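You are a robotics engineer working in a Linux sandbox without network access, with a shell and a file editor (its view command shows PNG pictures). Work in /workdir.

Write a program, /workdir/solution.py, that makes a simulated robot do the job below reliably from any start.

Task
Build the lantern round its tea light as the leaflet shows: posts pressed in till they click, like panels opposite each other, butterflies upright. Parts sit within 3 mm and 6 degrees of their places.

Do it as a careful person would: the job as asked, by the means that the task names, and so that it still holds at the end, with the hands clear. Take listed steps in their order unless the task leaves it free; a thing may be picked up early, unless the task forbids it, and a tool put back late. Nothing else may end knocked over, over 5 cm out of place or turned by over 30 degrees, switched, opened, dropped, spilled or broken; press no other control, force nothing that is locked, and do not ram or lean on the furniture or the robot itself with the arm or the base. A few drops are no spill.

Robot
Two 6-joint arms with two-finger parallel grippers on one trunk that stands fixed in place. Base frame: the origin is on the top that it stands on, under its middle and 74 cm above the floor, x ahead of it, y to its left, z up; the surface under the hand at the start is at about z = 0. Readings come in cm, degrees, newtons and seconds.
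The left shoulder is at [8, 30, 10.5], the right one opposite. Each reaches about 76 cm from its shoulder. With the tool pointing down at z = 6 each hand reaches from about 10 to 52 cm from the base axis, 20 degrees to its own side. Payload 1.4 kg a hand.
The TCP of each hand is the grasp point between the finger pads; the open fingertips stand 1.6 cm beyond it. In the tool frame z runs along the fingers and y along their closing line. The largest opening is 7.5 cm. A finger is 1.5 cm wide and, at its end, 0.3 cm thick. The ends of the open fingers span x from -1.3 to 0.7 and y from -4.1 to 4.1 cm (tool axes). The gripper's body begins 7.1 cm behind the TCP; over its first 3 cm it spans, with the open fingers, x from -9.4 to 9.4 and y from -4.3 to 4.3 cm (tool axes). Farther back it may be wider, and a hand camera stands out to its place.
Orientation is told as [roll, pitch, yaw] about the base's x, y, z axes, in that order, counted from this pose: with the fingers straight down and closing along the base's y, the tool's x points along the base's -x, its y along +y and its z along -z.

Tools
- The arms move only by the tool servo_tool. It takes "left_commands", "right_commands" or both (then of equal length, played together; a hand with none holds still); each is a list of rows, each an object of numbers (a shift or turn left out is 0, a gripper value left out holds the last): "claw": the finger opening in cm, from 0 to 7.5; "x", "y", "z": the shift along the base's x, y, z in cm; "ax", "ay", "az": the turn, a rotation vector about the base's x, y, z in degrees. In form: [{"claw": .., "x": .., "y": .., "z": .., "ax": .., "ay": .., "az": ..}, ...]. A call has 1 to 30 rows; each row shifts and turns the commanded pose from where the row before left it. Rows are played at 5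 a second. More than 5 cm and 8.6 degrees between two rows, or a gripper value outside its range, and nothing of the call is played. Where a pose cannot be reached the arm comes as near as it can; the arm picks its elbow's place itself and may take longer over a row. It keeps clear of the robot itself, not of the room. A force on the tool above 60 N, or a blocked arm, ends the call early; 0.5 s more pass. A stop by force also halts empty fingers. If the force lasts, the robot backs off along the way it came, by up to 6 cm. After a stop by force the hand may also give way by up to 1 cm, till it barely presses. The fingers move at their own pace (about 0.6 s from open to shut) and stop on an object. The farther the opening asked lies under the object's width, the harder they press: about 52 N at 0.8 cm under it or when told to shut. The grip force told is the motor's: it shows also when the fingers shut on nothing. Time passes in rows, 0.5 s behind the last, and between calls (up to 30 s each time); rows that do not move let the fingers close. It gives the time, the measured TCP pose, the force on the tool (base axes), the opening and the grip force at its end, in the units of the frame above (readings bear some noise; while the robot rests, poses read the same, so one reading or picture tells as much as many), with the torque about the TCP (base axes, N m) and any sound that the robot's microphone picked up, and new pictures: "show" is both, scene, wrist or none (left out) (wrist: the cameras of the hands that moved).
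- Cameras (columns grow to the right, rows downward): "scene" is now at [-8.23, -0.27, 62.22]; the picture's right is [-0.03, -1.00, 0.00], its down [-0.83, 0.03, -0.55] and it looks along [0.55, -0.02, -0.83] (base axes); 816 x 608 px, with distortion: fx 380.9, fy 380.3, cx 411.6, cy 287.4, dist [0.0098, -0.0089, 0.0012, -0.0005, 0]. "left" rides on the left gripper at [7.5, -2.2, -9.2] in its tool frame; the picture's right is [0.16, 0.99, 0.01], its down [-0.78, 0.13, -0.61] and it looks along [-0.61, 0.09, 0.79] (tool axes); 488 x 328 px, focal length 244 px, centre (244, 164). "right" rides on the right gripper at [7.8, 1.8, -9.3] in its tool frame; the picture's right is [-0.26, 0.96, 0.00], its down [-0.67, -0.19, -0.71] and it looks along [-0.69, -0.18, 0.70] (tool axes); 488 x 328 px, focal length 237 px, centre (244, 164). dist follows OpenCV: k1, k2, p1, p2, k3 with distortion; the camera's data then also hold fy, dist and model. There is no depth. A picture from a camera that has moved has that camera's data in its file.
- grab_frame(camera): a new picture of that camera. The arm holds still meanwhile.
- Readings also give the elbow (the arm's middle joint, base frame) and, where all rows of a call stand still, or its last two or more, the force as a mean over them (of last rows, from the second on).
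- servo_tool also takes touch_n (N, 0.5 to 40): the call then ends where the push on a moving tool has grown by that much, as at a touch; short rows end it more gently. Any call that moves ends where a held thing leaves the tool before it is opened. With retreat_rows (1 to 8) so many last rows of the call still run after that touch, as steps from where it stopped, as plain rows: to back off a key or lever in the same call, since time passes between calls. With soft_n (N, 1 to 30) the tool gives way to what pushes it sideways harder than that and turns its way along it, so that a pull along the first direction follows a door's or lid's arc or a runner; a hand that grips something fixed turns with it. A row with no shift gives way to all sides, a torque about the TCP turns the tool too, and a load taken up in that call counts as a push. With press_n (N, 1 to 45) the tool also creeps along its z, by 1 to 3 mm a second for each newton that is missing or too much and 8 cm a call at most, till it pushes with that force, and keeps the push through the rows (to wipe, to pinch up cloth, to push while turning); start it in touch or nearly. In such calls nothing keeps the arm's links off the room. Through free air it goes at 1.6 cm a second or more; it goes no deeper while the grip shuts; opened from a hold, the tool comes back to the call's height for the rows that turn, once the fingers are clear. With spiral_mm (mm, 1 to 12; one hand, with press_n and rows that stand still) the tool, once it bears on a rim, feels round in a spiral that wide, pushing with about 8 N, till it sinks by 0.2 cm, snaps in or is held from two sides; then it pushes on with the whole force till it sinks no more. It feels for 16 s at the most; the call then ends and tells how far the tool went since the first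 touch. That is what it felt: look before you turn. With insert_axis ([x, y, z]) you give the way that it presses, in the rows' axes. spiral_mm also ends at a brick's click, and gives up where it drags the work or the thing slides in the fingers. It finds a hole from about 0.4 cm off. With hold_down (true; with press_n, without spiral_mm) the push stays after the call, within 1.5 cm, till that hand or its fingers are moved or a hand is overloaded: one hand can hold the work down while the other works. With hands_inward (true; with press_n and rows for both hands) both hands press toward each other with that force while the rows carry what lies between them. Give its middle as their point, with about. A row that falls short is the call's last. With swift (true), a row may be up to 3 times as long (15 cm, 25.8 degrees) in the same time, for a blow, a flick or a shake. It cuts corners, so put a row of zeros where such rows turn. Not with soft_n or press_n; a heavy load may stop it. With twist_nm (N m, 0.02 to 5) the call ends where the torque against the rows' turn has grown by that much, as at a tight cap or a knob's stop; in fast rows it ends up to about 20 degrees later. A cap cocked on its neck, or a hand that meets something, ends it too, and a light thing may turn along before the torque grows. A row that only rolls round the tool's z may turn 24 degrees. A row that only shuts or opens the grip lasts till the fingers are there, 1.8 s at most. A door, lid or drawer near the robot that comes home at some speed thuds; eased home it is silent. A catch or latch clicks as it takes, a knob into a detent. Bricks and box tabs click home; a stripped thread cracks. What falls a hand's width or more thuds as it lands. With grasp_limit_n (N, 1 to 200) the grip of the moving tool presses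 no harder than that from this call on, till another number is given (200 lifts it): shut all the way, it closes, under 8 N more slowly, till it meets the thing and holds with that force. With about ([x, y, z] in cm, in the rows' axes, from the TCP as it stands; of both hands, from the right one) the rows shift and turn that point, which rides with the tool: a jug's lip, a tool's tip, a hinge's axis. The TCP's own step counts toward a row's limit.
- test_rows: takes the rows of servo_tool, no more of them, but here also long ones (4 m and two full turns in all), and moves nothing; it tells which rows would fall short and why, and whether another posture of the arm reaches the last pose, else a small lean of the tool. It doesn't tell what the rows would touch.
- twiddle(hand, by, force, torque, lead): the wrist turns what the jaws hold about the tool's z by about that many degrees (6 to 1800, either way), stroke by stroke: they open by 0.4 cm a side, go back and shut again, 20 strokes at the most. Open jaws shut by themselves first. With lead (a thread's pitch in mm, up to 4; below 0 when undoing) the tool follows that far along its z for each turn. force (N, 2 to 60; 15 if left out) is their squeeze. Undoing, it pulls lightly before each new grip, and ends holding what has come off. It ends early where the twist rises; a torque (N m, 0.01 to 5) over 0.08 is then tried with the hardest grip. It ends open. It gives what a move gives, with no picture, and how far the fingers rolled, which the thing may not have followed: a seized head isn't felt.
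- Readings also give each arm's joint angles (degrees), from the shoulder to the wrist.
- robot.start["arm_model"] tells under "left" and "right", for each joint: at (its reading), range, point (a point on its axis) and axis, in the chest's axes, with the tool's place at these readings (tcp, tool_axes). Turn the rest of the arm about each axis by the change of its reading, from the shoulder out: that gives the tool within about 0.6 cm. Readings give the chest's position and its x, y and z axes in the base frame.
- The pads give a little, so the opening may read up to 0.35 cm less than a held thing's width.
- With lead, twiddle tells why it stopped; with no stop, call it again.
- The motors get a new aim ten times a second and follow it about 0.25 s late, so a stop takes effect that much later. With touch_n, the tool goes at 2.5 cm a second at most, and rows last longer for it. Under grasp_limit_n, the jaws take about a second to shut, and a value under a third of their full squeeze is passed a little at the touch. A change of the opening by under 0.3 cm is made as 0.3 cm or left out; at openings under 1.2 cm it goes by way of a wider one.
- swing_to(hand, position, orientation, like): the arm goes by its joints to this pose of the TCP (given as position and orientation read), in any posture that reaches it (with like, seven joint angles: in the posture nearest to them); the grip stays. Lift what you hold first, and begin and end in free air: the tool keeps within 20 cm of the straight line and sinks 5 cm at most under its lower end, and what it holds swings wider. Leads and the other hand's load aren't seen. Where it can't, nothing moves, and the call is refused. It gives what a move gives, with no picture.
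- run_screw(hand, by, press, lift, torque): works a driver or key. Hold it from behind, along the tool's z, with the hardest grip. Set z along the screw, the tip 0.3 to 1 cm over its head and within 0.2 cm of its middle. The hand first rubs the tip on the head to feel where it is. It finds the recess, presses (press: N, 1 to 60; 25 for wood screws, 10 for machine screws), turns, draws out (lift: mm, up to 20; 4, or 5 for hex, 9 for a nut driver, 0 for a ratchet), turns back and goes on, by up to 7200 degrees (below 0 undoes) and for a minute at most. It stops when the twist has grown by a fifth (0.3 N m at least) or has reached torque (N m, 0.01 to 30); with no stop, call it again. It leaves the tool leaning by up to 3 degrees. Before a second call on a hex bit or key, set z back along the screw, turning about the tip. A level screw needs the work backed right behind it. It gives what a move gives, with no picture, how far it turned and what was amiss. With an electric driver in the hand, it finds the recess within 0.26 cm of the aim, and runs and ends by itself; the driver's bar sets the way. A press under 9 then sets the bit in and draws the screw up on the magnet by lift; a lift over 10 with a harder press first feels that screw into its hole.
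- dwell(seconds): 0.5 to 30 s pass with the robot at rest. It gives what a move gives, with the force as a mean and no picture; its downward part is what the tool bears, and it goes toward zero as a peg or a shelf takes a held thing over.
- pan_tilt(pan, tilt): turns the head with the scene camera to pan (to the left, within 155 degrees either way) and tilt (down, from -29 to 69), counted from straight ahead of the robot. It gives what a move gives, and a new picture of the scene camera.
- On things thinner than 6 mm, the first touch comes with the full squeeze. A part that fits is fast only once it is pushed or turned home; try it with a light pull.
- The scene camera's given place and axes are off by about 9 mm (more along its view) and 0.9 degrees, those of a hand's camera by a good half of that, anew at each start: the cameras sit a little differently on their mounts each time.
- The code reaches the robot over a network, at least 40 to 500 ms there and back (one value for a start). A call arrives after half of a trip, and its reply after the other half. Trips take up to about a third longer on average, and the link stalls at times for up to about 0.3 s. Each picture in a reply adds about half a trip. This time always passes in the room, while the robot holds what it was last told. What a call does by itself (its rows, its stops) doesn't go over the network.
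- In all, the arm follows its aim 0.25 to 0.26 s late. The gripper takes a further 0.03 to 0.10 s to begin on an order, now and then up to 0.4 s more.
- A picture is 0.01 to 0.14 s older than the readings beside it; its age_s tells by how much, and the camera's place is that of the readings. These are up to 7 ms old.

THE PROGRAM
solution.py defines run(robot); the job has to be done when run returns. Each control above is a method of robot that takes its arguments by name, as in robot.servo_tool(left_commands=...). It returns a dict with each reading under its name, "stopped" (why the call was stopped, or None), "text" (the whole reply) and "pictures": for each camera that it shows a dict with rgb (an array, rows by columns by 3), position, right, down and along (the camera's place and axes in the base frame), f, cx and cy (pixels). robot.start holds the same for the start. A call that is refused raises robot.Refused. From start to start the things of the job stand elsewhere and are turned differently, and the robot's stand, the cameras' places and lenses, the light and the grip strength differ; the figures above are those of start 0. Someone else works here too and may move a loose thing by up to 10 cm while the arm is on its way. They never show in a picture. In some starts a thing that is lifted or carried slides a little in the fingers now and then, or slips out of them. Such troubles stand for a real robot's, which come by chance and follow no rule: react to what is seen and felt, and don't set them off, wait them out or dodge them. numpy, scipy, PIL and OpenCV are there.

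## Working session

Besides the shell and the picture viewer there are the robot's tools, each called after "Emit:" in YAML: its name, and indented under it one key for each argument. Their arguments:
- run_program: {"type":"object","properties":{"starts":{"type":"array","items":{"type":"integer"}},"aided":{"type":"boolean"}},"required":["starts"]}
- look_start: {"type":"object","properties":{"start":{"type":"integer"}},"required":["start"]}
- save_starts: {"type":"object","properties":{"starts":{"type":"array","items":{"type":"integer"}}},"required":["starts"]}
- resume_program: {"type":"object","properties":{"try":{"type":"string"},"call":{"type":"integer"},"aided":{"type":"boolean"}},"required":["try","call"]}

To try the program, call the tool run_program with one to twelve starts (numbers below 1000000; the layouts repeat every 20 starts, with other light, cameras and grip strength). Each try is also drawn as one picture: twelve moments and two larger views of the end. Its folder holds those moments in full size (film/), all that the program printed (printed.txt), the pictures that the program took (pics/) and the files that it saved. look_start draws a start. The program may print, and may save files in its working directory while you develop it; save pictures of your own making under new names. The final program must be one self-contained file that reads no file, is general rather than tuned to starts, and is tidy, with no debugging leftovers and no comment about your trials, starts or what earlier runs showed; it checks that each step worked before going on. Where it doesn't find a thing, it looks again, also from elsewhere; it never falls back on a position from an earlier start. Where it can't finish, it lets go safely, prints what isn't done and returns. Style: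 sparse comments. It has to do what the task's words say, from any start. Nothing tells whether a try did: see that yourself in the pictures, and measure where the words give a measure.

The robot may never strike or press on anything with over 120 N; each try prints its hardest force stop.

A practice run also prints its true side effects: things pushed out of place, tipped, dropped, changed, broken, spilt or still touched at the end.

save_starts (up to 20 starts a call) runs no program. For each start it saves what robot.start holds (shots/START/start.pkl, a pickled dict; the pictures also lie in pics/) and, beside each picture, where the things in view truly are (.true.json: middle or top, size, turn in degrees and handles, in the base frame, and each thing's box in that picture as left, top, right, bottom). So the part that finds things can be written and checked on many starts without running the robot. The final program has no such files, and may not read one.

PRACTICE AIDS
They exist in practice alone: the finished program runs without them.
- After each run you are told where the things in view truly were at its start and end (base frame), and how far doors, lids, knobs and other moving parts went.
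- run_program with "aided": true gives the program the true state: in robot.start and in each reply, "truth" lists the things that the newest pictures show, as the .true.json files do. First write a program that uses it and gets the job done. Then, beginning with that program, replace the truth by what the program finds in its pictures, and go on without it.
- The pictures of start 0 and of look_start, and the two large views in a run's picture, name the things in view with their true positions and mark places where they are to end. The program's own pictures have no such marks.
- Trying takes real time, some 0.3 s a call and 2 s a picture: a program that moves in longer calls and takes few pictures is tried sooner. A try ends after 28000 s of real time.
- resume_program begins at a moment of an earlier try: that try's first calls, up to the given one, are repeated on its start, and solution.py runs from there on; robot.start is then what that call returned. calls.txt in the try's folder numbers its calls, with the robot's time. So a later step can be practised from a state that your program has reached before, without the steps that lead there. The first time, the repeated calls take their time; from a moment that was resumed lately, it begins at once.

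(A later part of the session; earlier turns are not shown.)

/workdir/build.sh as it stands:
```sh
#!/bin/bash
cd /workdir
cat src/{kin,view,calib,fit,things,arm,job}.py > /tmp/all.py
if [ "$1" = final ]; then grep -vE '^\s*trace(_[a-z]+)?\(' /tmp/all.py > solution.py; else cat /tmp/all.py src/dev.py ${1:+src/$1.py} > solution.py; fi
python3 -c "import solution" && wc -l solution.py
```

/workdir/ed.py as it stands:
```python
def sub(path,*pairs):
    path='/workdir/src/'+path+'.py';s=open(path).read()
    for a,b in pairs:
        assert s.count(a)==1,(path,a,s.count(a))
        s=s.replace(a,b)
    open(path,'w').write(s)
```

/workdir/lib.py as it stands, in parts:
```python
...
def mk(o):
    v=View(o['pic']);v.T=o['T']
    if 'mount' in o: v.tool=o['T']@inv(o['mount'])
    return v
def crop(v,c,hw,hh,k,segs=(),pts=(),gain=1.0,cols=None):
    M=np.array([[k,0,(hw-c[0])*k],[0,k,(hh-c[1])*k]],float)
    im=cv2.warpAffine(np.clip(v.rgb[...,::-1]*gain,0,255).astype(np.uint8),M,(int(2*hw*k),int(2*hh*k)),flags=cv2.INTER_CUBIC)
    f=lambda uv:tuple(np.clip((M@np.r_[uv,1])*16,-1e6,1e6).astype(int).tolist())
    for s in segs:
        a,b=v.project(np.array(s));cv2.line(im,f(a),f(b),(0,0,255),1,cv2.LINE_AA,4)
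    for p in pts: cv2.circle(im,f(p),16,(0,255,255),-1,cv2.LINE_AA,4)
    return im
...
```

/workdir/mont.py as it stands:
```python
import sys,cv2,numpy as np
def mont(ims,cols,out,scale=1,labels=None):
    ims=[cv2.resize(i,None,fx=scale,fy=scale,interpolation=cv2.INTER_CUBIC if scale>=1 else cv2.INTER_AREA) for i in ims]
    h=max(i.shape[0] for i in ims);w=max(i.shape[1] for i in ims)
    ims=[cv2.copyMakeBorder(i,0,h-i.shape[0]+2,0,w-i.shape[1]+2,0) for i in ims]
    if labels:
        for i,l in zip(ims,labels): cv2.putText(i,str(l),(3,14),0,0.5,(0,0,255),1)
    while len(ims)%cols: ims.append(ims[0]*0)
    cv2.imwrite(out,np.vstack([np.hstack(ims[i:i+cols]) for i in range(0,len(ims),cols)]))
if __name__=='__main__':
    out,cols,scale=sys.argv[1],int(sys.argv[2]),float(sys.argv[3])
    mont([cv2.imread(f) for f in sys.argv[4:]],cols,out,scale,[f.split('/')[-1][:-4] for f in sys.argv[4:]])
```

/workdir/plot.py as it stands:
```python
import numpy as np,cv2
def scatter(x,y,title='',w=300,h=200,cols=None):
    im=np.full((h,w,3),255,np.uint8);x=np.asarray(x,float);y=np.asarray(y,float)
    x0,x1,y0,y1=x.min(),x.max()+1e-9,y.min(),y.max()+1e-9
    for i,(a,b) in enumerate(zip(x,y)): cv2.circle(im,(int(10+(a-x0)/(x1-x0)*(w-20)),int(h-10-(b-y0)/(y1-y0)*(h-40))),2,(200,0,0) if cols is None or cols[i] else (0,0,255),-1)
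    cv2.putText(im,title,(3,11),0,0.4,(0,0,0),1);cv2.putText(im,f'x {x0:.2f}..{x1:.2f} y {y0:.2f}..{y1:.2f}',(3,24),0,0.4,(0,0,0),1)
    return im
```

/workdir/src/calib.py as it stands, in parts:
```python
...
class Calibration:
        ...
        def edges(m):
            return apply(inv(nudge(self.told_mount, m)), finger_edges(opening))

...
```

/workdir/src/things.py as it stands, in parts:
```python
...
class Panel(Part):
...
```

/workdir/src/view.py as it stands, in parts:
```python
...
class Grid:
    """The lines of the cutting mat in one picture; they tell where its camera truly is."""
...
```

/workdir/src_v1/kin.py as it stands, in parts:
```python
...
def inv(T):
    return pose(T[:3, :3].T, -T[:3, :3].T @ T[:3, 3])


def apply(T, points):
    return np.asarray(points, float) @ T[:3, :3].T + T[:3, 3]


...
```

```bash
cd /workdir && cat t26.py lib.py ed.py; ls runs shots | head -80
```

```text
from lib import *
from multiprocessing import Pool
cv2.setNumThreads(1)
class Fake:
    def __init__(s,st): s.start=st
    def grab_frame(s,camera): return s.start
def one(s):
    st=pickle.load(open(f'shots/{s}/start.pkl','rb'));b=Builder(Fake(st));T=json.load(open(f'shots/{s}/pics/000_scene.true.json'))['things']
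    z0=T[0]['foot_top_z'][0];k=T[0]['size'][0]/10;b.lantern=Lantern(upright([*T[0]['centre'][:2],0],T[0]['yaw']),k);parts=[]
    for t in T:
        if 'yaw' not in t: continue
        P=upright([*t['centre'][:2],t['foot_top_z'][1]-z0],t['yaw']);n=t['name']
        if n.endswith('post'): parts.append(Post(P,k))
        if n.endswith('panel'): parts.append(Panel(P,k,n.split()[0]))
        if n.endswith('light'): tea=TeaLight(P,k)
        if n=='lantern roof': roof=Roof(P,k)
        if n.endswith('rack'): b.rack=Rack(P@shift(-Z*2.2*k),k)
        if n.endswith('leaflet'): leaf=Leaflet(upright([*t['centre'][:2],0],t['yaw']+90)@shift([-t['size'][1]/2,0,0]))
    b.rack.parts=parts;b.things=[b.lantern,b.rack,tea,roof,leaf];o=f'{s:2d}';t0=time.time()
    def f(p): return '---' if len(p)==1 else f"{p[1].hand[0]}{p[0]:.1f}/{np.degrees(np.arcsin(p[3][0,2])):.0f}"
    def put(part,p):
        for g in (b.things,b.rack.parts):
            if part in g: g.remove(part)
        part.T=b.lantern.T@p[4];b.lantern.parts.append(part);b.busy=p[1]
    b.busy=b.arms[1];p=b.plan(tea,[shift(Z*2.91*k)]);o+=' tea '+f(p)
    if len(p)>1: put(tea,p)
    seats=[shift((c*SOCKET+Z*POST_TOP)*k) for c in CORNERS];o+=' posts';b.busy=b.arms[0]
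    while seats:
        p,part=min(((b.plan(q,seats),q) for q in parts if q.name=='post'),key=lambda x:x[0][0]);o+=' '+f(p);put(part,p);seats=[x for x in seats if norm(x[:3,3]-p[4][:3,3])>1]
    pan=sorted(parts,key=lambda p:p.T[0,3]);b.busy=b.arms[0]
    for yaw in (0,180,90,270): o+=' |'+' '.join(f(b.plan(q,[upright([0,0,0],yaw)@shift(np.array([0,SOCKET,9.66])*k)])) for q in (pan[0],pan[3]))
    b.busy=b.arms[1]
    return o+' roof '+f(b.plan(roof,[shift(Z*14.75*k)]))+f' {time.time()-t0:.0f}s'
if __name__=='__main__':
    for o in Pool(2).imap(one,[s for s in SHOTS if s<20]): print(o)
exec(''.join(open(f'/workdir/src/{n}.py').read() for n in ('kin','view','calib','fit','things','arm','job','dev')))
import pickle,time,json,glob,os,sys
from mont import mont
from plot import scatter
np.set_printoptions(linewidth=200,suppress=True,precision=2)
def mk(o):
    v=View(o['pic']);v.T=o['T']
    if 'mount' in o: v.tool=o['T']@inv(o['mount'])
    return v
def crop(v,c,hw,hh,k,segs=(),pts=(),gain=1.0,cols=None):
    M=np.array([[k,0,(hw-c[0])*k],[0,k,(hh-c[1])*k]],float)
    im=cv2.warpAffine(np.clip(v.rgb[...,::-1]*gain,0,255).astype(np.uint8),M,(int(2*hw*k),int(2*hh*k)),flags=cv2.INTER_CUBIC)
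    f=lambda uv:tuple(np.clip((M@np.r_[uv,1])*16,-1e6,1e6).astype(int).tolist())
    for s in segs:
        a,b=v.project(np.array(s));cv2.line(im,f(a),f(b),(0,0,255),1,cv2.LINE_AA,4)
    for p in pts: cv2.circle(im,f(p),16,(0,255,255),-1,cv2.LINE_AA,4)
    return im
def scene(s):
    st=pickle.load(open(f'/workdir/shots/{s}/start.pkl','rb'));v=View(st['pictures']['scene']);g=Grid(v);M=upright([0,0,0],g.heading());v.T=M@g.locate(inv(M)@v.T)[0]
    return v,json.load(open(f'/workdir/shots/{s}/pics/000_scene.true.json'))['things']
SHOTS=sorted(int(d) for d in os.listdir('/workdir/shots') if os.path.exists(f'/workdir/shots/{d}/start.pkl'))
def sub(path,*pairs):
    path='/workdir/src/'+path+'.py';s=open(path).read()
    for a,b in pairs:
        assert s.count(a)==1,(path,a,s.count(a))
        s=s.replace(a,b)
    open(path,'w').write(s)
runs:
002_start1
003_start0
004_start0
004_start17
004_start3
004_start7
005_start0
005_start7
006_start0
006_start7
007_start0
008_start0
008_start9
009_start0
009_start17

shots:
0
1
10
11
12
13
14
15
16
17
19
2
20
21
22
23
24
25
26
27
28
29
3
30
31
32
33
34
35
36
37
39
4
40
41
42
43
44
45
46
47
48
49
5
50
51
52
53
54
55
56
57
6
7
8
9
```

Emit:
run_program:
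  starts: [0,2,4,11]
  aided: true

```text
start 0: the program ran to its end; ended at 95 s after 46 calls; force stops 0; side effects: none; picture: runs/012_start0/film.png
truly, at the start (base frame, cm): square lantern base middle [24.5, -2.5, 0.9], turned -96.0 degrees; teal butterfly panel middle [23.9, 19.4, 5.1], turned -92.0 degrees; purple flower panel middle [27.9, 19.3, 5.1], turned -92.0 degrees; teal butterfly panel middle [32.1, 19.2, 5.1], turned -92.0 degrees; purple flower panel middle [36.1, 19.0, 5.1], turned -92.0 degrees; white wax tea light middle [24.7, -16.5, 1.8], turned 24.0 degrees; lantern roof middle [31.1, -28.0, 3.7], turned -120.0 degrees; grooved post middle [23.6, 12.6, 5.1], turned 153.0 degrees; grooved post middle [27.6, 12.4, 5.1], turned 121.0 degrees; grooved post middle [31.6, 12.3, 5.1], turned -52.0 degrees; grooved post middle [35.7, 12.2, 5.1], turned -61.0 degrees; roof board middle [28.1, -21.5, 0.5], turned -102.0 degrees; panel rack middle [29.8, 16.9, 1.1], turned -92.0 degrees; lantern leaflet middle [57.0, -8.5, 13.1], turned -94.0 degrees; pink napkin middle [27.9, -54.4, 1.5], its own corners [[23.9, -57.2, 0.0], [19.1, -50.8, 0.0], [25.0, -43.2, 0.0], [38.3, -63.8, 0.0]], 32% lying open
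truly, at the end (base frame, cm): square lantern base middle [24.5, -2.5, 0.9], turned -96.0 degrees; teal butterfly panel middle [23.9, 19.4, 5.1], turned -92.0 degrees; purple flower panel middle [27.9, 19.3, 5.1], turned -92.0 degrees; teal butterfly panel middle [32.1, 19.2, 5.1], turned -92.0 degrees; purple flower panel middle [36.1, 19.0, 5.1], turned -92.0 degrees; white wax tea light middle [24.7, -16.5, 1.8], turned 24.0 degrees; lantern roof middle [31.1, -28.0, 3.7], turned -120.0 degrees; grooved post middle [23.6, 12.6, 5.1], turned 153.0 degrees; grooved post middle [27.6, 12.4, 5.1], turned 121.0 degrees; grooved post middle [31.6, 12.3, 5.1], turned -52.0 degrees; grooved post middle [35.7, 12.2, 5.1], turned -61.0 degrees; pink napkin middle [27.9, -54.4, 1.5], its own corners [[23.9, -57.2, 0.0], [19.1, -50.8, 0.0], [25.0, -43.2, 0.0], [38.3, -63.8, 0.0]], 32% lying open; roof board middle [28.1, -21.5, 0.5], turned -102.0 degrees; panel rack middle [29.8, 16.9, 1.1], turned -92.0 degrees
y", line 1217, in engage
    raise Failed(f"the {arm.hand} camera does not find the base")
<run_path>.Failed: the right camera does not find the base

start 2: the program ran to its end; ended at 54 s after 34 calls; force stops 0; side effects: none; picture: runs/012_start2/film.png
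truly, at the start (base frame, cm): square lantern base middle [28.0, -1.0, 0.9], turned 39.0 degrees; teal butterfly panel middle [27.4, 18.2, 5.0], turned -91.0 degrees; purple flower panel middle [23.3, 18.3, 5.0], turned -91.0 degrees; teal butterfly panel middle [31.2, 18.1, 5.0], turned -91.0 degrees; purple flower panel middle [35.1, 18.0, 5.0], turned -91.0 degrees; white wax tea light middle [25.4, -19.1, 1.7], turned 39.0 degrees; lantern roof middle [37.3, -16.7, 3.3], turned 100.0 degrees; grooved post middle [23.1, 11.5, 5.0], turned -94.0 degrees; grooved post middle [27.1, 11.4, 5.0], turned -59.0 degrees; grooved post middle [31.0, 11.3, 5.0], turned -107.0 degrees; grooved post middle [35.0, 11.2, 5.0], turned -66.0 degrees; roof board middle [29.5, -22.5, 0.4], turned -87.0 degrees; panel rack middle [29.1, 15.9, 1.0], turned -91.0 degrees; lantern leaflet middle [52.9, 6.1, 12.6], turned -88.0 degrees; pink napkin middle [33.1, -55.3, 1.5], its own corners [[29.3, -58.4, 0.0], [24.0, -52.4, 0.0], [29.2, -44.3, 0.0], [44.2, -63.8, 0.0]], 32% lying open
truly, at the end (base frame, cm): square lantern base middle [28.0, -1.0, 0.9], turned 39.0 degrees; teal butterfly panel middle [27.4, 18.2, 5.0], turned -91.0 degrees; purple flower panel middle [23.3, 18.3, 5.0], turned -91.0 degrees; teal butterfly panel middle [31.2, 18.1, 5.0], turned -91.0 degrees; purple flower panel middle [35.1, 18.0, 5.0], turned -91.0 degrees; white wax tea light middle [25.4, -19.1, 1.7], turned 39.0 degrees; lantern roof middle [37.3, -16.7, 3.3], turned 100.0 degrees; grooved post middle [23.1, 11.5, 5.0], turned -94.0 degrees; grooved post middle [27.1, 11.4, 5.0], turned -59.0 degrees; grooved post middle [31.0, 11.3, 5.0], turned -107.0 degrees; grooved post middle [35.0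, 11.2, 5.0], turned -66.0 degrees; roof board middle [29.5, -22.5, 0.4], turned -87.0 degrees; panel rack middle [29.1, 15.9, 1.0], turned -91.0 degrees; lantern leaflet middle [52.9, 6.1, 12.6], turned -88.0 degrees
y", line 1217, in engage
    raise Failed(f"the {arm.hand} camera does not find the base")
<run_path>.Failed: the right camera does not find the base

start 4: the program ran to its end; ended at 48 s after 34 calls; force stops 0; side effects: none; picture: runs/012_start4/film.png
truly, at the start (base frame, cm): square lantern base middle [25.4, 0.4, 0.1], turned 99.0 degrees; teal butterfly panel middle [28.0, 20.4, 4.3], turned -113.0 degrees; purple flower panel middle [31.7, 18.9, 4.3], turned -113.0 degrees; teal butterfly panel middle [35.4, 17.3, 4.3], turned -113.0 degrees; purple flower panel middle [39.1, 15.8, 4.3], turned -113.0 degrees; white wax tea light middle [21.9, -18.1, 1.0], turned 58.0 degrees; lantern roof middle [33.6, -14.8, 2.6], turned 121.0 degrees; grooved post middle [25.1, 14.1, 4.3], turned 115.0 degrees; grooved post middle [28.9, 12.6, 4.3], turned 72.0 degrees; grooved post middle [32.6, 11.0, 4.3], turned -178.0 degrees; grooved post middle [36.3, 9.5, 4.3], turned -19.0 degrees; panel rack middle [32.5, 16.0, 0.3], turned -113.0 degrees; roof board middle [26.7, -20.3, -0.3], turned -91.0 degrees; lantern leaflet middle [55.0, -4.3, 12.1], turned -104.0 degrees; pink napkin middle [22.0, -53.2, 0.7], its own corners [[17.8, -55.5, -0.8], [13.7, -48.6, -0.8], [20.4, -41.7, -0.8], [31.4, -63.7, -0.8]], 32% lying open
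truly, at the end (base frame, cm): square lantern base middle [25.4, 0.4, 0.1], turned 99.0 degrees; teal butterfly panel middle [28.0, 20.4, 4.3], turned -113.0 degrees; purple flower panel middle [31.7, 18.9, 4.3], turned -113.0 degrees; teal butterfly panel middle [35.4, 17.3, 4.3], turned -113.0 degrees; purple flower panel middle [39.1, 15.8, 4.3], turned -113.0 degrees; white wax tea light middle [21.9, -18.1, 1.0], turned 58.0 degrees; lantern roof middle [33.6, -14.8, 2.6], turned 121.0 degrees; grooved post middle [25.1, 14.1, 4.3], turned 115.0 degrees; grooved post middle [28.9, 12.6, 4.3], turned 72.0 degrees; grooved post middle [32.6, 11.0, 4.3], turned -178.0 degrees; grooved post middle [36.3, 9.5, 4.3], turned -19.0 degrees; panel rack middle [32.5, 16.0, 0.3], turned -113.0 degrees; roof board middle [26.7, -20.3, -0.3], turned -91.0 degrees; lantern leaflet middle [55.0, -4.3, 12.1], turned -104.0 degrees
y", line 1217, in engage
    raise Failed(f"the {arm.hand} camera does not find the base")
<run_path>.Failed: the right camera does not find the base

start 11: the program ran to its end; ended at 49 s after 34 calls; force stops 0; side effects: none; picture: runs/012_start11/film.png
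truly, at the start (base frame, cm): square lantern base middle [29.4, -3.9, 0.9], turned -25.0 degrees; teal butterfly panel middle [12.6, 14.7, 5.2], turned -80.0 degrees; purple flower panel middle [16.6, 15.4, 5.2], turned -80.0 degrees; teal butterfly panel middle [20.7, 16.1, 5.2], turned -80.0 degrees; purple flower panel middle [24.5, 16.8, 5.2], turned -80.0 degrees; white wax tea light middle [22.4, -32.1, 1.7], turned 43.0 degrees; lantern roof middle [32.9, -26.4, 3.7], turned -142.0 degrees; grooved post middle [13.6, 7.7, 5.2], turned -31.0 degrees; grooved post middle [17.6, 8.4, 5.2], turned 176.0 degrees; grooved post middle [21.7, 9.1, 5.2], turned 139.0 degrees; grooved post middle [25.7, 9.8, 5.2], turned -84.0 degrees; roof board middle [27.2, -25.2, 0.5], turned -67.0 degrees; pink napkin middle [35.1, -54.6, 1.5], its own corners [[32.0, -58.3, 0.0], [25.7, -53.4, 0.0], [29.4, -44.5, 0.0], [47.6, -61.0, 0.0]], 32% lying open; panel rack middle [18.8, 13.4, 1.1], turned -80.0 degrees; lantern leaflet middle [48.6, 0.1, 12.8], turned -69.0 degrees
truly, at the end (base frame, cm): square lantern base middle [29.4, -3.9, 0.9], turned -25.0 degrees; teal butterfly panel middle [12.6, 14.7, 5.2], turned -80.0 degrees; purple flower panel middle [16.6, 15.4, 5.2], turned -80.0 degrees; teal butterfly panel middle [20.7, 16.1, 5.2], turned -80.0 degrees; purple flower panel middle [24.5, 16.8, 5.2], turned -80.0 degrees; white wax tea light middle [22.4, -32.1, 1.7], turned 43.0 degrees; lantern roof middle [32.9, -26.4, 3.7], turned -142.0 degrees; grooved post middle [13.6, 7.7, 5.2], turned -31.0 degrees; grooved post middle [17.6, 8.4, 5.2], turned 176.0 degrees; grooved post middle [21.7, 9.1, 5.2], turned 139.0 degrees; grooved post middle [25.7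, 9.8, 5.2], turned -84.0 degrees; lantern leaflet middle [48.6, 0.1, 12.8], turned -69.0 degrees; roof board middle [27.2, -25.2, 0.5], turned -67.0 degrees; panel rack middle [18.8, 13.4, 1.1], turned -80.0 degrees
y", line 1217, in engage
    raise Failed(f"the {arm.hand} camera does not find the base")
<run_path>.Failed: the right camera does not find the base
```

```bash
cd /workdir && for s in 0 2; do cut -c1-220 runs/012_start$s/out.txt | head -30; done
```

```text
view 0 scene True 
view 1 scene True 
candidates base [(0.86, 23.0, -1.0), (0.39, 58.0, -25.0), (0.37, 50.0, -23.0), (0.35, 53.0, -24.0), (0.35, 25.0, 17.0), (0.34, 51.0, -6.0)]
lantern 0.98 131 1.0
view 2 scene True 
candidates rack [(0.59, 28.0, 19.0), (0.43, 28.0, -20.0), (0.39, 33.0, 18.0), (0.38, 60.0, 25.0), (0.36, 24.0, 19.0), (0.36, -4.0, -10.0)]
view 3 scene True 
candidates roof [(0.67, 30.0, -26.0), (0.55, 49.0, -21.0), (0.55, 58.0, -13.0), (0.5, 55.0, -2.0), (0.49, 59.0, 3.0), (0.48, 33.0, 25.0)]
view 4 right False 13.2
view 5 scene True 
candidates base [(0.58, 23.0, -1.0), (0.35, 25.0, 17.0), (0.31, 62.0, 11.0), (0.3, -5.0, 35.0), (0.29, -7.0, 10.0), (0.29, 30.0, 21.0)]
lantern 0.71 95 0.99
lantern 0.32 28 0.98
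lantern 0.29 57 1.0
view 6 scene True 
candidates base [(0.86, 23.0, -1.0), (0.35, 25.0, 17.0), (0.35, 50.0, -23.0), (0.34, 51.0, -6.0), (0.32, 31.0, -19.0), (0.31, 58.0, -10.0)]
lantern 0.98 131 1.0
view 7 right False 26.9
view 8 scene True 
candidates base [(0.87, 23.0, -1.0), (0.38, 59.0, 3.0), (0.36, 52.0, -24.0), (0.35, 49.0, -24.0), (0.35, 25.0, 17.0), (0.32, 24.0, 6.0)]
lantern 0.98 130 1.0
view 9 right False 32.1
view 10 scene True 
candidates base [(0.45, 23.0, -1.0), (0.36, 66.0, -9.0), (0.35, 25.0, 17.0), (0.32, 62.0, 10.0), (0.3, -5.0, 35.0), (0.3, -7.0, 10.0)]
lantern 0.53 70 0.99
lantern 0.48 42 1.0
lantern 0.36 32 0.99
lantern 0.32 62 0.97
view 11 scene True 
candidates base [(0.86, 23.0, -1.0), (0.36, 25.0, 17.0), (0.36, 51.0, -6.0), (0.34, 50.0, -23.0), (0.32, 31.0, -19.0), (0.31, 22.0, -18.0)]
view 0 scene True 
view 1 scene True 
candidates base [(0.86, 28.0, -2.0), (0.39, 49.0, -11.0), (0.35, 61.0, 24.0), (0.35, 25.0, -24.0), (0.33, 56.0, 24.0), (0.33, 63.0, -13.0)]
lantern 0.98 145 0.98
view 2 scene True 
candidates rack [(0.64, 29.0, 15.0), (0.35, 25.0, 15.0), (0.34, 33.0, 15.0), (0.33, 30.0, 19.0), (0.31, 57.0, -24.0), (0.31, 26.0, -21.0)]
view 3 scene True 
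candidates roof [(0.57, 54.0, 0.0), (0.57, 47.0, -9.0), (0.51, 37.0, -17.0), (0.5, 55.0, 15.0), (0.5, 51.0, 11.0), (0.48, 26.0, 14.0)]
view 4 right False 14.5
view 5 scene True 
candidates base [(0.72, 28.0, -2.0), (0.34, 25.0, 13.0), (0.33, 25.0, -24.0), (0.31, 56.0, 24.0), (0.3, 26.0, 16.0), (0.3, 36.0, -12.0)]
lantern 0.85 125 0.98
view 6 right False 19.5
view 7 scene True 
candidates base [(0.87, 28.0, -2.0), (0.34, 34.0, 2.0), (0.33, 26.0, 13.0), (0.32, 50.0, -18.0), (0.32, 62.0, -23.0), (0.32, 55.0, 24.0)]
lantern 0.98 145 0.98
view 8 right False 26.6
view 9 scene True 
candidates base [(0.78, 28.0, -2.0), (0.35, 57.0, 12.0), (0.35, 25.0, 13.0), (0.34, 33.0, 3.0), (0.33, 33.0, -1.0), (0.32, 55.0, 24.0)]
lantern 0.84 125 0.98
view 10 right False 32.5
view 11 scene True 
candidates base [(0.87, 28.0, -2.0), (0.38, 33.0, 3.0), (0.34, 25.0, 13.0), (0.33, 38.0, -18.0), (0.31, 55.0, 24.0), (0.31, 48.0, 9.0)]
lantern 0.91 134 0.98
view 12 right False 37.3
view 13 scene True 
candidates base [(0.87, 28.0, -2.0), (0.34, 25.0, 13.0), (0.32, 33.0, 3.0), (0.32, 55.0, 24.0), (0.3, 25.0, -24.0), (0.3, 33.0, -7.0)]
lantern 0.95 141 0.98
view 14 right False 42.8
view 15 scene True 
```

```bash
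cd /workdir && python3 - <<'E'
from ed import sub
sub('calib',("        grid, found = Grid(view), None\n","        view.T = T\n        grid, found = Grid(view), None\n"))
E
./build.sh; cat > v1.py <<'E'
from lib import *
# usage: v1.py rundir i j k ... : montage of logged views with the models drawn in
def draw(o,k=1.6):
    v=mk(o);segs=[]
    cls={c.__name__:c for c in (Leaflet,Lantern,Rack,Post,TeaLight,Roof)}
    for c,n,T,kk,w in o['things']:
        t=Panel(T,kk,n.split()[0]) if c=='Panel' else cls[c](T,kk)
        for f,e in t.edges(apply(inv(T),v.eye)/kk):
            e=apply(T,e*kk)
            segs+=[s[:2] for s in e if ((s[:2]-v.eye)@v.T[:3,2]>1).all()]
    return crop(v,(v.w/2,v.h/2),v.w/2,v.h/2,k*488/v.w,segs)
if __name__=='__main__':
    L=pickle.load(open(f'runs/{sys.argv[1]}/log.pkl','rb'))
    ims=[cv2.resize(draw(L[int(i)]),(780,524)) for i in sys.argv[2:]]
    for im,i in zip(ims,sys.argv[2:]): cv2.putText(im,i,(5,25),0,0.9,(0,255,255),2)
    while len(ims)%2 and len(ims)>1: ims.append(ims[0]*0)
    cv2.imwrite('v/a.png',np.vstack([np.hstack(ims[i:i+2]) for i in range(0,len(ims),2)]))
E
python3 v1.py 012_start0 3 4 7 9
```

```text
1652 solution.py
```

View /workdir/v/a.png

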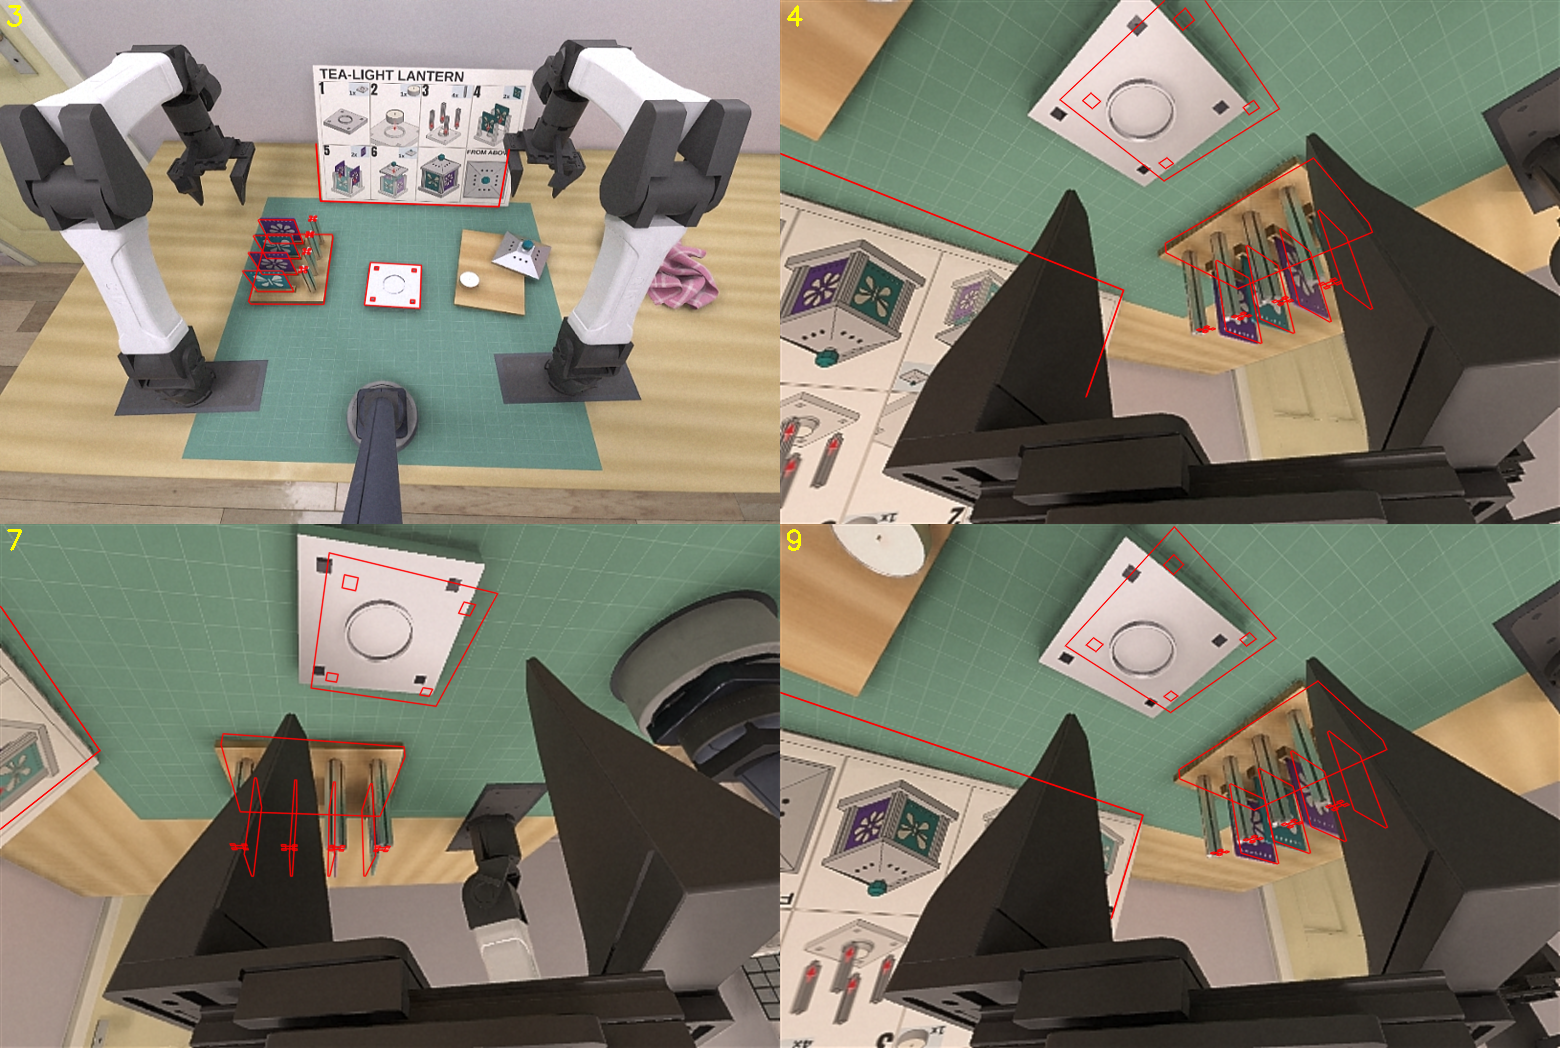

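```bash
cd /workdir && python3 - <<'E'
from ed import sub
sub('job',("arm.lens.h / 4.5","arm.lens.h / 3.8"))
E
./build.sh
```

```text
1652 solution.py
```

Emit:
run_program:
  starts: [0,2,4]
  aided: true

```text
start 0: the program ran to its end; ended at 2094 s after 1469 calls; force stops 0; side effects: none; picture: runs/013_start0/film.png
truly, at the start (base frame, cm): square lantern base middle [24.5, -2.5, 0.9], turned -96.0 degrees; teal butterfly panel middle [23.9, 19.4, 5.1], turned -92.0 degrees; purple flower panel middle [27.9, 19.3, 5.1], turned -92.0 degrees; teal butterfly panel middle [32.1, 19.2, 5.1], turned -92.0 degrees; purple flower panel middle [36.1, 19.0, 5.1], turned -92.0 degrees; white wax tea light middle [24.7, -16.5, 1.8], turned 24.0 degrees; lantern roof middle [31.1, -28.0, 3.7], turned -120.0 degrees; grooved post middle [23.6, 12.6, 5.1], turned 153.0 degrees; grooved post middle [27.6, 12.4, 5.1], turned 121.0 degrees; grooved post middle [31.6, 12.3, 5.1], turned -52.0 degrees; grooved post middle [35.7, 12.2, 5.1], turned -61.0 degrees; roof board middle [28.1, -21.5, 0.5], turned -102.0 degrees; panel rack middle [29.8, 16.9, 1.1], turned -92.0 degrees; lantern leaflet middle [57.0, -8.5, 13.1], turned -94.0 degrees; pink napkin middle [27.9, -54.4, 1.5], its own corners [[23.9, -57.2, 0.0], [19.1, -50.8, 0.0], [25.0, -43.2, 0.0], [38.3, -63.8, 0.0]], 32% lying open
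truly, at the end (base frame, cm): square lantern base middle [25.0, -2.8, 0.9], turned -100.0 degrees; teal butterfly panel middle [25.6, 0.7, 5.5], turned -10.0 degrees; purple flower panel middle [21.4, -2.2, 5.5], turned -100.0 degrees; teal butterfly panel middle [24.3, -6.4, 5.5], turned -10.0 degrees; purple flower panel middle [28.5, -3.5, 5.5], turned -100.0 degrees; white wax tea light middle [25.0, -2.9, 2.1], turned 58.0 degrees; lantern roof middle [25.0, -2.8, 12.0], turned -11.0 degrees; grooved post middle [27.9, -7.1, 5.2], turned 170.0 degrees; grooved post middle [20.7, -5.7, 5.2], turned -10.0 degrees; grooved post middle [29.2, 0.1, 5.2], turned 170.0 degrees; grooved post middle [22.0, 1.4, 5.2], turned 170.0 degrees; pink napkin middle [27.9, -54.4, 1.5], its own corners [[23.9, -57.2, 0.0], [19.1, -50.8, 0.0], [25.0, -43.2, 0.0], [38.3, -63.8, 0.0]], 32% lying open; roof board middle [28.1, -21.5, 0.5], turned -102.0 degrees; panel rack middle [29.8, 16.9, 1.1], turned -92.0 degrees

start 2: the program ran to its end; ended at 973 s after 640 calls; force stops 0; side effects: the hand isn't clear of ln post; picture: runs/013_start2/film.png
truly, at the start (base frame, cm): square lantern base middle [28.0, -1.0, 0.9], turned 39.0 degrees; teal butterfly panel middle [27.4, 18.2, 5.0], turned -91.0 degrees; purple flower panel middle [23.3, 18.3, 5.0], turned -91.0 degrees; teal butterfly panel middle [31.2, 18.1, 5.0], turned -91.0 degrees; purple flower panel middle [35.1, 18.0, 5.0], turned -91.0 degrees; white wax tea light middle [25.4, -19.1, 1.7], turned 39.0 degrees; lantern roof middle [37.3, -16.7, 3.3], turned 100.0 degrees; grooved post middle [23.1, 11.5, 5.0], turned -94.0 degrees; grooved post middle [27.1, 11.4, 5.0], turned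 -59.0 degrees; grooved post middle [31.0, 11.3, 5.0], turned -107.0 degrees; grooved post middle [35.0, 11.2, 5.0], turned -66.0 degrees; roof board middle [29.5, -22.5, 0.4], turned -87.0 degrees; panel rack middle [29.1, 15.9, 1.0], turned -91.0 degrees; lantern leaflet middle [52.9, 6.1, 12.6], turned -88.0 degrees; pink napkin middle [33.1, -55.3, 1.5], its own corners [[29.3, -58.4, 0.0], [24.0, -52.4, 0.0], [29.2, -44.3, 0.0], [44.2, -63.8, 0.0]], 32% lying open
truly, at the end (base frame, cm): square lantern base middle [28.0, -1.0, 0.9], turned 39.0 degrees; teal butterfly panel middle [27.4, 18.2, 5.0], turned -91.0 degrees; purple flower panel middle [23.3, 18.3, 5.0], turned -91.0 degrees; teal butterfly panel middle [31.2, 18.1, 5.0], turned -91.0 degrees; purple flower panel middle [35.1, 18.0, 5.0], turned -91.0 degrees; white wax tea light middle [28.0, -1.1, 2.1], turned 78.0 degrees; lantern roof middle [37.3, -16.7, 3.3], turned 100.0 degrees; grooved post middle [28.6, 4.0, 5.1], turned -141.0 degrees; grooved post middle [23.0, -0.5, 5.1], turned 39.0 degrees; grooved post middle [31.0, 11.3, 5.0], turned -107.0 degrees; grooved post middle [34.9, 11.2, 5.0], turned -66.0 degrees; panel rack middle [29.1, 15.9, 1.0], turned -91.0 degrees; lantern leaflet middle [52.9, 6.1, 12.6], turned -88.0 degrees; pink napkin middle [33.1, -55.3, 1.5], its own corners [[29.3, -58.4, 0.0], [24.0, -52.4, 0.0], [29.2, -44.3, 0.0], [44.2, -63.8, 0.0]], 32% lying open; roof board middle [29.5, -22.5, 0.4], turned -87.0 degrees
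solution.py", line 1395, in take
    raise Failed(f"the {part.name} is no longer where it was")
<run_path>.Failed: the post is no longer where it was

start 4: the program ran to its end; ended at 1022 s after 745 calls; force stops 0; side effects: ln post is still touched; picture: runs/013_start4/film.png
truly, at the start (base frame, cm): square lantern base middle [25.4, 0.4, 0.1], turned 99.0 degrees; teal butterfly panel middle [28.0, 20.4, 4.3], turned -113.0 degrees; purple flower panel middle [31.7, 18.9, 4.3], turned -113.0 degrees; teal butterfly panel middle [35.4, 17.3, 4.3], turned -113.0 degrees; purple flower panel middle [39.1, 15.8, 4.3], turned -113.0 degrees; white wax tea light middle [21.9, -18.1, 1.0], turned 58.0 degrees; lantern roof middle [33.6, -14.8, 2.6], turned 121.0 degrees; grooved post middle [25.1, 14.1, 4.3], turned 115.0 degrees; grooved post middle [28.9, 12.6, 4.3], turned 72.0 degrees; grooved post middle [32.6, 11.0, 4.3], turned -178.0 degrees; grooved post middle [36.3, 9.5, 4.3], turned -19.0 degrees; panel rack middle [32.5, 16.0, 0.3], turned -113.0 degrees; roof board middle [26.7, -20.3, -0.3], turned -91.0 degrees; lantern leaflet middle [55.0, -4.3, 12.1], turned -104.0 degrees; pink napkin middle [22.0, -53.2, 0.7], its own corners [[17.8, -55.5, -0.8], [13.7, -48.6, -0.8], [20.4, -41.7, -0.8], [31.4, -63.7, -0.8]], 32% lying open
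truly, at the end (base frame, cm): square lantern base middle [26.2, -8.4, 0.1], turned -13.0 degrees; teal butterfly panel middle [28.0, 20.4, 4.3], turned -113.0 degrees; purple flower panel middle [31.7, 18.8, 4.3], turned -113.0 degrees; teal butterfly panel middle [35.5, 17.3, 4.3], turned -113.0 degrees; purple flower panel middle [39.2, 15.8, 4.3], turned -113.0 degrees; white wax tea light middle [26.2, -8.4, 1.3], turned -104.0 degrees; lantern roof middle [35.4, -16.2, 2.5], turned 126.0 degrees; grooved post middle [29.0, -12.8, 4.4], turned -12.0 degrees; grooved post middle [30.6, -5.7, 4.4], turned -102.0 degrees; grooved post middle [21.4, -0.3, 7.1], turned 99.0 degrees; grooved post middle [23.4, -4.1, 4.4], turned 167.0 degrees; pink napkin middle [22.0, -53.2, 0.7], its own corners [[17.8, -55.5, -0.8], [13.7, -48.6, -0.8], [20.4, -41.7, -0.8], [31.4, -63.7, -0.8]], 32% lying open; panel rack middle [32.5, 16.0, 0.3], turned -113.0 degrees; roof board middle [26.6, -20.4, -0.3], turned -91.0 degrees; lantern leaflet middle [55.0, -4.3, 12.1], turned -104.0 degrees
e 1464, in inspect
    raise Failed(f"the {part.name} is not to be seen in the fingers")
<run_path>.Failed: the post is not to be seen in the fingers
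```

```bash
cd /workdir && grep -vE '^(view|track|candidates|lower|push)' runs/013_start0/out.txt | cut -c1-150 | head -170
```

```text
lantern 0.98 131 1.0
landmark [-2.    1.99  0.  ] 0.99 207
landmark [ 0.   -0.01  0.  ] 0.99 199
landmark [-0. -0.  0.] 0.99 200
landmark [-0.   -0.01  0.  ] 0.99 200
scale 1.0 1.0 ['purple panel', 'purple panel', 'teal panel', 'teal panel', 'post', 'post', 'post', 'post']
spot tea light 0.77 0.9 43 [ 0.24  0.5  -0.02 -0.    0.    0.  ]
PLAN tea light 2.12 right [-0.08  0.    0.7 ] 3.0
spot tea light 0.68 0.9 79 [ 0.04  0.02 -0.11 -0.    0.   -0.  ]
at [ 0.    0.01 -0.04 -0.11  0.1  -0.03]
gauge 0.85 64 [ 0.01 -0.01  0.08  0.15 -2.13 -0.  ]
HOVER [ 0.05  0.07  1.66  5.45  2.64 10.59]
DIP tea light 0 [-0.15  0.37 -4.55 10.41  9.27 10.65] [-1.1 -0.1  0.2]
SEATED tea light None 0.81 71 [-0.13  0.06  0.06  0.   -0.   -0.08]
DONE tea light 58.3
landmark [-0.01  2.   -0.  ] 0.98 188
landmark [-0.  0. -0.] 0.99 208
landmark [-0.01  0.   -0.  ] 0.99 208
landmark [-0.01  0.   -0.  ] 0.99 206
spot post 0.38 0.9 26 [ 0.17 -0.08 -0.    0.    0.   65.66]
spot post 0.76 0.9 45 [ 0.16 -0.06 -0.    0.    0.   33.98]
spot post 0.79 0.93 42 [ 0.14 -0.03 -0.    0.   -0.   40.62]
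spot post 0.76 0.89 24 [ 0.13 -0.02 -0.   -0.    0.   30.84]
PLAN post 1.22 left [-0.37  0.   -2.58] 15.0
spot post 0.4 0.71 37 [-0.02 -0.02  0.    0.   -0.    1.24]
at [ 0.02  0.02 -0.08  0.17  0.03  0.08]
gauge 0.82 18 [-0.05  0.01  0.12  0.12 -1.78 -0.04]
HOVER [ 0.61  0.32  2.2  -0.64  0.14 -0.59]
DIP post 0 [ 0.12 -0.13 -6.25 -7.94 10.61 -0.81] [-0.5  1.1 -1.4]
SEATED post None 0.86 48 [-0.06 -0.02 -0.01 -0.    0.   -0.09]
DONE post 143.8
spot post 0.83 0.95 56 [ 0.01  0.01 -0.    0.    0.   -0.21]
spot post 0.77 0.89 42 [ 0.01  0.01  0.   -0.   -0.   -0.83]
spot post 0.78 0.92 36 [ 0.01 -0.   -0.   -0.    0.   -0.69]
PLAN post 1.65 left [-0.37  0.   -2.58] 15.0
spot post 0.47 0.71 39 [-0.   -0.01  0.   -0.   -0.   88.83]
at [-0.02  0.    0.08 -0.21 -0.57 -0.04]
gauge 0.87 20 [-0.03  0.    0.03 -0.01 -0.78 -0.05]
HOVER [ 0.52 -0.22  1.78 -3.08  2.57  3.51]
DIP post 0 [ 0.   -0.39 -5.73 -9.53  9.99  3.09] [-0.5  0.2 -0.5]
SEATED post None 0.95 52 [-0.04 -0.04 -0.02 -0.    0.    0.3 ]
DONE post 195.4
spot post 0.81 0.92 49 [ 0.   -0.01 -0.    0.    0.   -0.21]
spot post 0.77 0.89 42 [-0.   -0.01 -0.   -0.    0.    0.6 ]
PLAN post 1.23 left [-0.37  0.   -2.58] 15.0
spot post 0.53 0.77 43 [ 0.01 -0.    0.   -0.   -0.   -0.34]
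at [ 0.02  0.04 -0.11 -0.26 -0.29 -0.06]
gauge 0.78 18 [ 0.02 -0.   -0.05 -0.07  0.57  0.06]
HOVER [ 0.79  0.15  2.06 -1.91  2.42  0.58]
DIP post 0 [ 0.38 -0.44 -6.62 -7.07 11.87 -1.75] [-0.4  1.   0.1]
SEATED post None 0.86 49 [-0.04 -0.   -0.01 -0.    0.    0.8 ]
DONE post 243.7
spot post 0.75 0.89 42 [ 0.02  0.01 -0.    0.   -0.    0.05]
PLAN post 1.32 left [-0.37  0.   -2.58] 15.0
spot post 0.44 0.74 39 [-0.01 -0.01  0.   -0.   -0.    0.81]
at [ 0.05 -0.   -0.05  0.2  -0.16 -0.  ]
gauge 0.65 15 [ 0.   -0.02 -0.06 -0.3   0.23  0.04]
HOVER [ 2.01  1.28  9.48 -2.43 -2.25 -0.62]
DIP post 0 [ 2.16  1.38  9.47 -5.68  1.54 -0.61] [ 0.6 -2.5  4.8]
HOVER [ 2.1   1.11  9.44 -2.59 -2.75  1.61]
DIP post 1 [ 2.16  1.18  9.43 -4.46 -0.3   1.78] [0.7 0.  5.4]
HOVER [ 1.48  1.69  9.41 -4.37  2.86  0.06]
DIP post 2 [ 1.62  1.6   9.42 -7.13  5.92 -1.24] [-0.2  0.7  3. ]
gauge 0.88 21 [ 0.1   0.   -0.43  0.09  2.4   0.02]
HOVER [ 2.26  0.92  5.07 -7.32  3.93  2.49]
DIP post 3 [  2.28   0.86   5.09 -10.99   8.09   1.99] [ 0.  -0.4  4.1]
HOVER [  1.06   0.11   5.13 -18.11  16.93  -0.65]
DIP post 4 [  1.17   0.13   5.13 -18.42  17.07  -0.86] [0.  0.9 2.4]
HOVER [ 0.65  0.73  4.9  -3.71  3.5  -1.46]
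DIP post 5 [ 0.66  0.81  4.9  -3.85  3.86 -1.  ] [-0.2 -2.3  4.3]
gauge 0.83 19 [-0.   -0.   -0.01  0.01 -0.15  0.01]
HOVER [  1.94   0.58   4.91 -13.19  12.08  -2.95]
DIP post 6 [  2.     0.6    4.93 -14.51  13.34  -2.96] [-1.   1.2  3.9]
HOVER [-0.06 -0.2   4.41  2.74 -4.55 -2.19]
DIP post 7 [-0.01 -0.22  4.39  2.58 -4.61 -2.32] [-0.8  0.6  3.7]
HOVER [ 1.67  1.26  4.46  0.82 -1.32 -8.47]
DIP post 8 [ 1.76  1.21  4.45  0.62 -1.45 -8.63] [ 1.4 -2.2  5.3]
gauge 0.87 20 [-0.   -0.   -0.02  0.01 -0.1   0.03]
HOVER [  1.39  -0.81   4.29 -10.86   1.99  -2.53]
DIP post 9 [  1.45  -0.82   4.29 -10.85   1.79  -2.73] [ 0.7 -1.8  4.6]
HOVER [-1.96  0.11  0.99  1.5  -6.38  3.14]
DIP post 10 [-1.89 -0.17 -3.46 -2.1  -3.3   2.98] [-0.5  1.1  1.1]
SEATED post None 0.87 46 [-0.05 -0.01 -0.    0.    0.    0.74]
DONE post 1505.9
spot teal panel 0.69 0.89 71 [ 0.7  -0.07 -0.    0.12  3.45  0.29]
spot teal panel 0.64 0.92 66 [ 0.18 -0.07 -0.    0.    0.13  0.25]
PLAN teal panel 1.96 left [-0.38  0.   -1.79] 16.0
spot teal panel 0.37 0.91 86 [-0.01  0.04 -0.   -0.   -0.1   0.17]
at [ 0.03 -0.02 -0.09  0.3   0.51  0.03]
gauge 0.82 93 [-0.06 -0.04 -0.27  0.15 -0.9   0.36]
gauge 0.88 100 [ 0.04 -0.01 -0.01  0.1   0.11 -0.34]
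gauge 0.93 105 [ 0.02  0.01 -0.01 -0.01 -0.1   0.  ]
HOVER [-0.15  0.6   2.28 -1.77 -1.81  0.98]
gauge 0.91 88 [ 0.01  0.01 -0.03 -0.1   0.22  0.03]
DIP teal panel 0 [-0.13  0.16 -9.18 10.28 12.7   1.  ] [ 0.7 -0.8  0.4]
SEATED teal panel None 0.86 31 [ 0.   -0.08 -0.04 -0.   -0.    0.38]
DONE teal panel 1575.3
spot teal panel 0.62 0.85 71 [ 0.   -0.   -0.    0.08  0.37  0.24]
PLAN teal panel 2.83 left [-0.42  0.   -1.83] 22.0
spot teal panel 0.24 0.94 106 [-0.04  0.05 -0.   -0.07 -0.    0.04]
at [-0.01  0.05  0.08 -0.33 -0.22  0.19]
gauge 0.81 89 [-0.   -0.   -0.07 -0.3  -0.11  0.24]
gauge 0.85 93 [ 0.05  0.01  0.   -0.12  0.52 -0.02]
gauge 0.81 83 [-0.    0.01 -0.01 -0.04 -0.07  0.15]
gauge 0.81 83 [ 0.02  0.    0.   -0.02  0.25 -0.04]
gauge 0.83 89 [-0.01  0.   -0.01 -0.03 -0.13  0.04]
gauge 0.85 91 [0.01 0.   0.01 0.02 0.03 0.02]
HOVER [ 1.8   1.29  2.36  1.26 -0.92  4.19]
gauge 0.85 91 [ 0.01  0.    0.01  0.01  0.13 -0.03]
DIP teal panel 0 [1.96 1.17 2.44 1.04 0.41 4.08] [-0.3  1.4  3.2]
gauge 0.83 91 [ 0.02  0.   -0.01 -0.11  0.25 -0.17]
gauge 0.8 86 [-0.01  0.    0.    0.04 -0.13  0.14]
HOVER [-0.37 -0.17  3.15  2.69  3.24  5.24]
gauge 0.8 73 [ 0.    0.    0.01 -0.02 -0.19 -0.01]
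DIP teal panel 1 [-0.09  0.07 -9.04 17.79 11.04  5.14] [ 1.4  1.1 -0.9]
SEATED teal panel None 0.88 30 [ 0.   -0.   -0.    0.   -0.    0.71]
DONE teal panel 1747.5
spot purple panel 0.67 0.94 77 [ 0.71 -0.04 -0.    0.14  3.87  0.53]
spot purple panel 0.48 0.91 62 [ 0.14 -0.06 -0.    0.    0.08  0.42]
PLAN purple panel 1.98 left [-0.38  0.   -1.79] 16.0
spot purple panel 0.32 0.94 88 [ 0.02  0.   -0.   -0.01 -0.18 -0.02]
at [ 0.   -0.05 -0.    0.02  0.03  0.01]
gauge 0.86 95 [-0.11  0.01 -1.23  0.12 -2.07  0.14]
gauge 0.88 105 [-0.    0.   -0.02 -0.05  0.07 -0.06]
gauge 0.89 106 [ 0.01  0.01 -0.    0.01 -0.21  0.06]
gauge 0.86 102 [-0.    0.   -0.02 -0.02  0.16 -0.08]
gauge 0.93 111 [ 0.03  0.01 -0.01 -0.03  0.05 -0.  ]
gauge 0.86 102 [-0.01 -0.   -0.01  0.01  0.1   0.  ]
HOVER [-1.08  1.67  2.49 -0.42  5.39  0.89]
gauge 0.85 94 [-0.01  0.01  0.01 -0.16 -0.27 -0.06]
DIP purple panel 0 [-0.29  1.29 -3.28 -9.27 10.51  0.66] [-1.1 -0.1  0.8]
gauge 0.85 101 [ 0.03 -0.   -0.01  0.22  0.04  0.13]
gauge 0.87 104 [-0.18 -0.04 -0.47  0.1  -1.38  0.15]
gauge 0.92 110 [-0.01  0.01 -0.03 -0.1   0.05 -0.04]
gauge 0.85 104 [ 0.01 -0.   -0.01  0.05  0.09 -0.02]
HOVER [-0.33 -0.46  1.94  1.41 -1.78 -0.91]
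gauge 0.86 94 [ 0.    0.01 -0.    0.   -0.08  0.01]
DIP purple panel 1 [ 0.13 -0.22 -8.12 -8.27 10.92 -0.19] [-0.9  2.6 -2.2]
SEATED purple panel None 0.92 34 [ 0.    0.01  0.01  0.    0.   -0.48]
DONE purple panel 1930.7
spot purple panel 0.59 0.93 79 [ 0.04  0.02 -0.   -0.02  0.28 -0.18]
PLAN purple panel 2.36 left [-0.38  0.   -1.79] 16.0
spot purple panel 0.24 0.95 107 [ 0.02 -0.01 -0.    0.02  0.48  0.05]
at [ 0.01 -0.03 -0.07  0.24  0.23 -0.1 ]
gauge 0.9 99 [ 0.02  0.   -0.02  0.01 -0.27  0.2 ]
gauge 0.89 98 [ 0.03  0.   -0.01  0.    0.19 -0.15]
HOVER [-0.    0.05  1.34 -1.47  2.03 -1.  ]
gauge 0.89 85 [ 0.02  0.   -0.02 -0.04  0.18 -0.03]
DIP purple panel 0 [  0.3    0.02  -8.6  -11.89  13.19  -1.82] [-0.1  0.3 -1.2]
SEATED purple panel None 0.92 33 [ 0.   -0.06 -0.03 -0.   -0.    0.42]
DONE purple panel 1995.5
spot roof 0.66 0.97 361 [ 0.36 -0.23  0.05  0.16  0.11  0.27]
PLAN roof 1.2 right [-0.37  0.   -0.3 ] 10.0
spot roof 0.61 0.93 296 [-0.    0.01 -0.03 -0.16 -0.28  0.  ]
at [ 0.02 -0.03  0.01 -0.18 -0.16  0.07]
gauge 0.95 314 [-0.05 -0.01  0.02  1.2   0.43  0.25]
gauge 0.94 312 [ 0.    0.   -0.   -0.05 -0.01  0.01]
gauge 0.95 317 [-0.    0.    0.   -0.05 -0.01 -0.01]
gauge 0.95 318 [ 0.    0.    0.   -0.03  0.03  0.  ]
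gauge 0.95 318 [-0.    0.    0.   -0.02 -0.01  0.  ]
gauge 0.95 319 [ 0.    0.   -0.   -0.04  0.04  0.  ]
HOVER [-1.87 -3.99  2.91  0.14  3.79 -5.96]
gauge 0.96 319 [-0.02 -0.   -0.01  0.18 -1.54  0.37]
DIP roof 0 [-0.96 -3.88 -1.48  6.91 -0.74 -2.32] [-1.2 -2.   0.1]
gauge 0.96 318 [-0.    0.   -0.   -0.09 -0.02 -0.02]
gauge 0.96 319 [-0.    0.    0.   -0.07 -0.02  0.  ]
gauge 0.97 321 [-0.    0.    0.   -0.03 -0.01 -0.  ]
HOVER [ 0.23  0.33  2.75  0.48  3.24 -0.02]
gauge 0.96 316 [-0.01  0.01  0.   -0.38 -0.48 -0.03]
DIP roof 1 [ 0.46  0.1  -6.06  3.12 14.06 -0.76] [-1.7 -1.3 -1.2]
```

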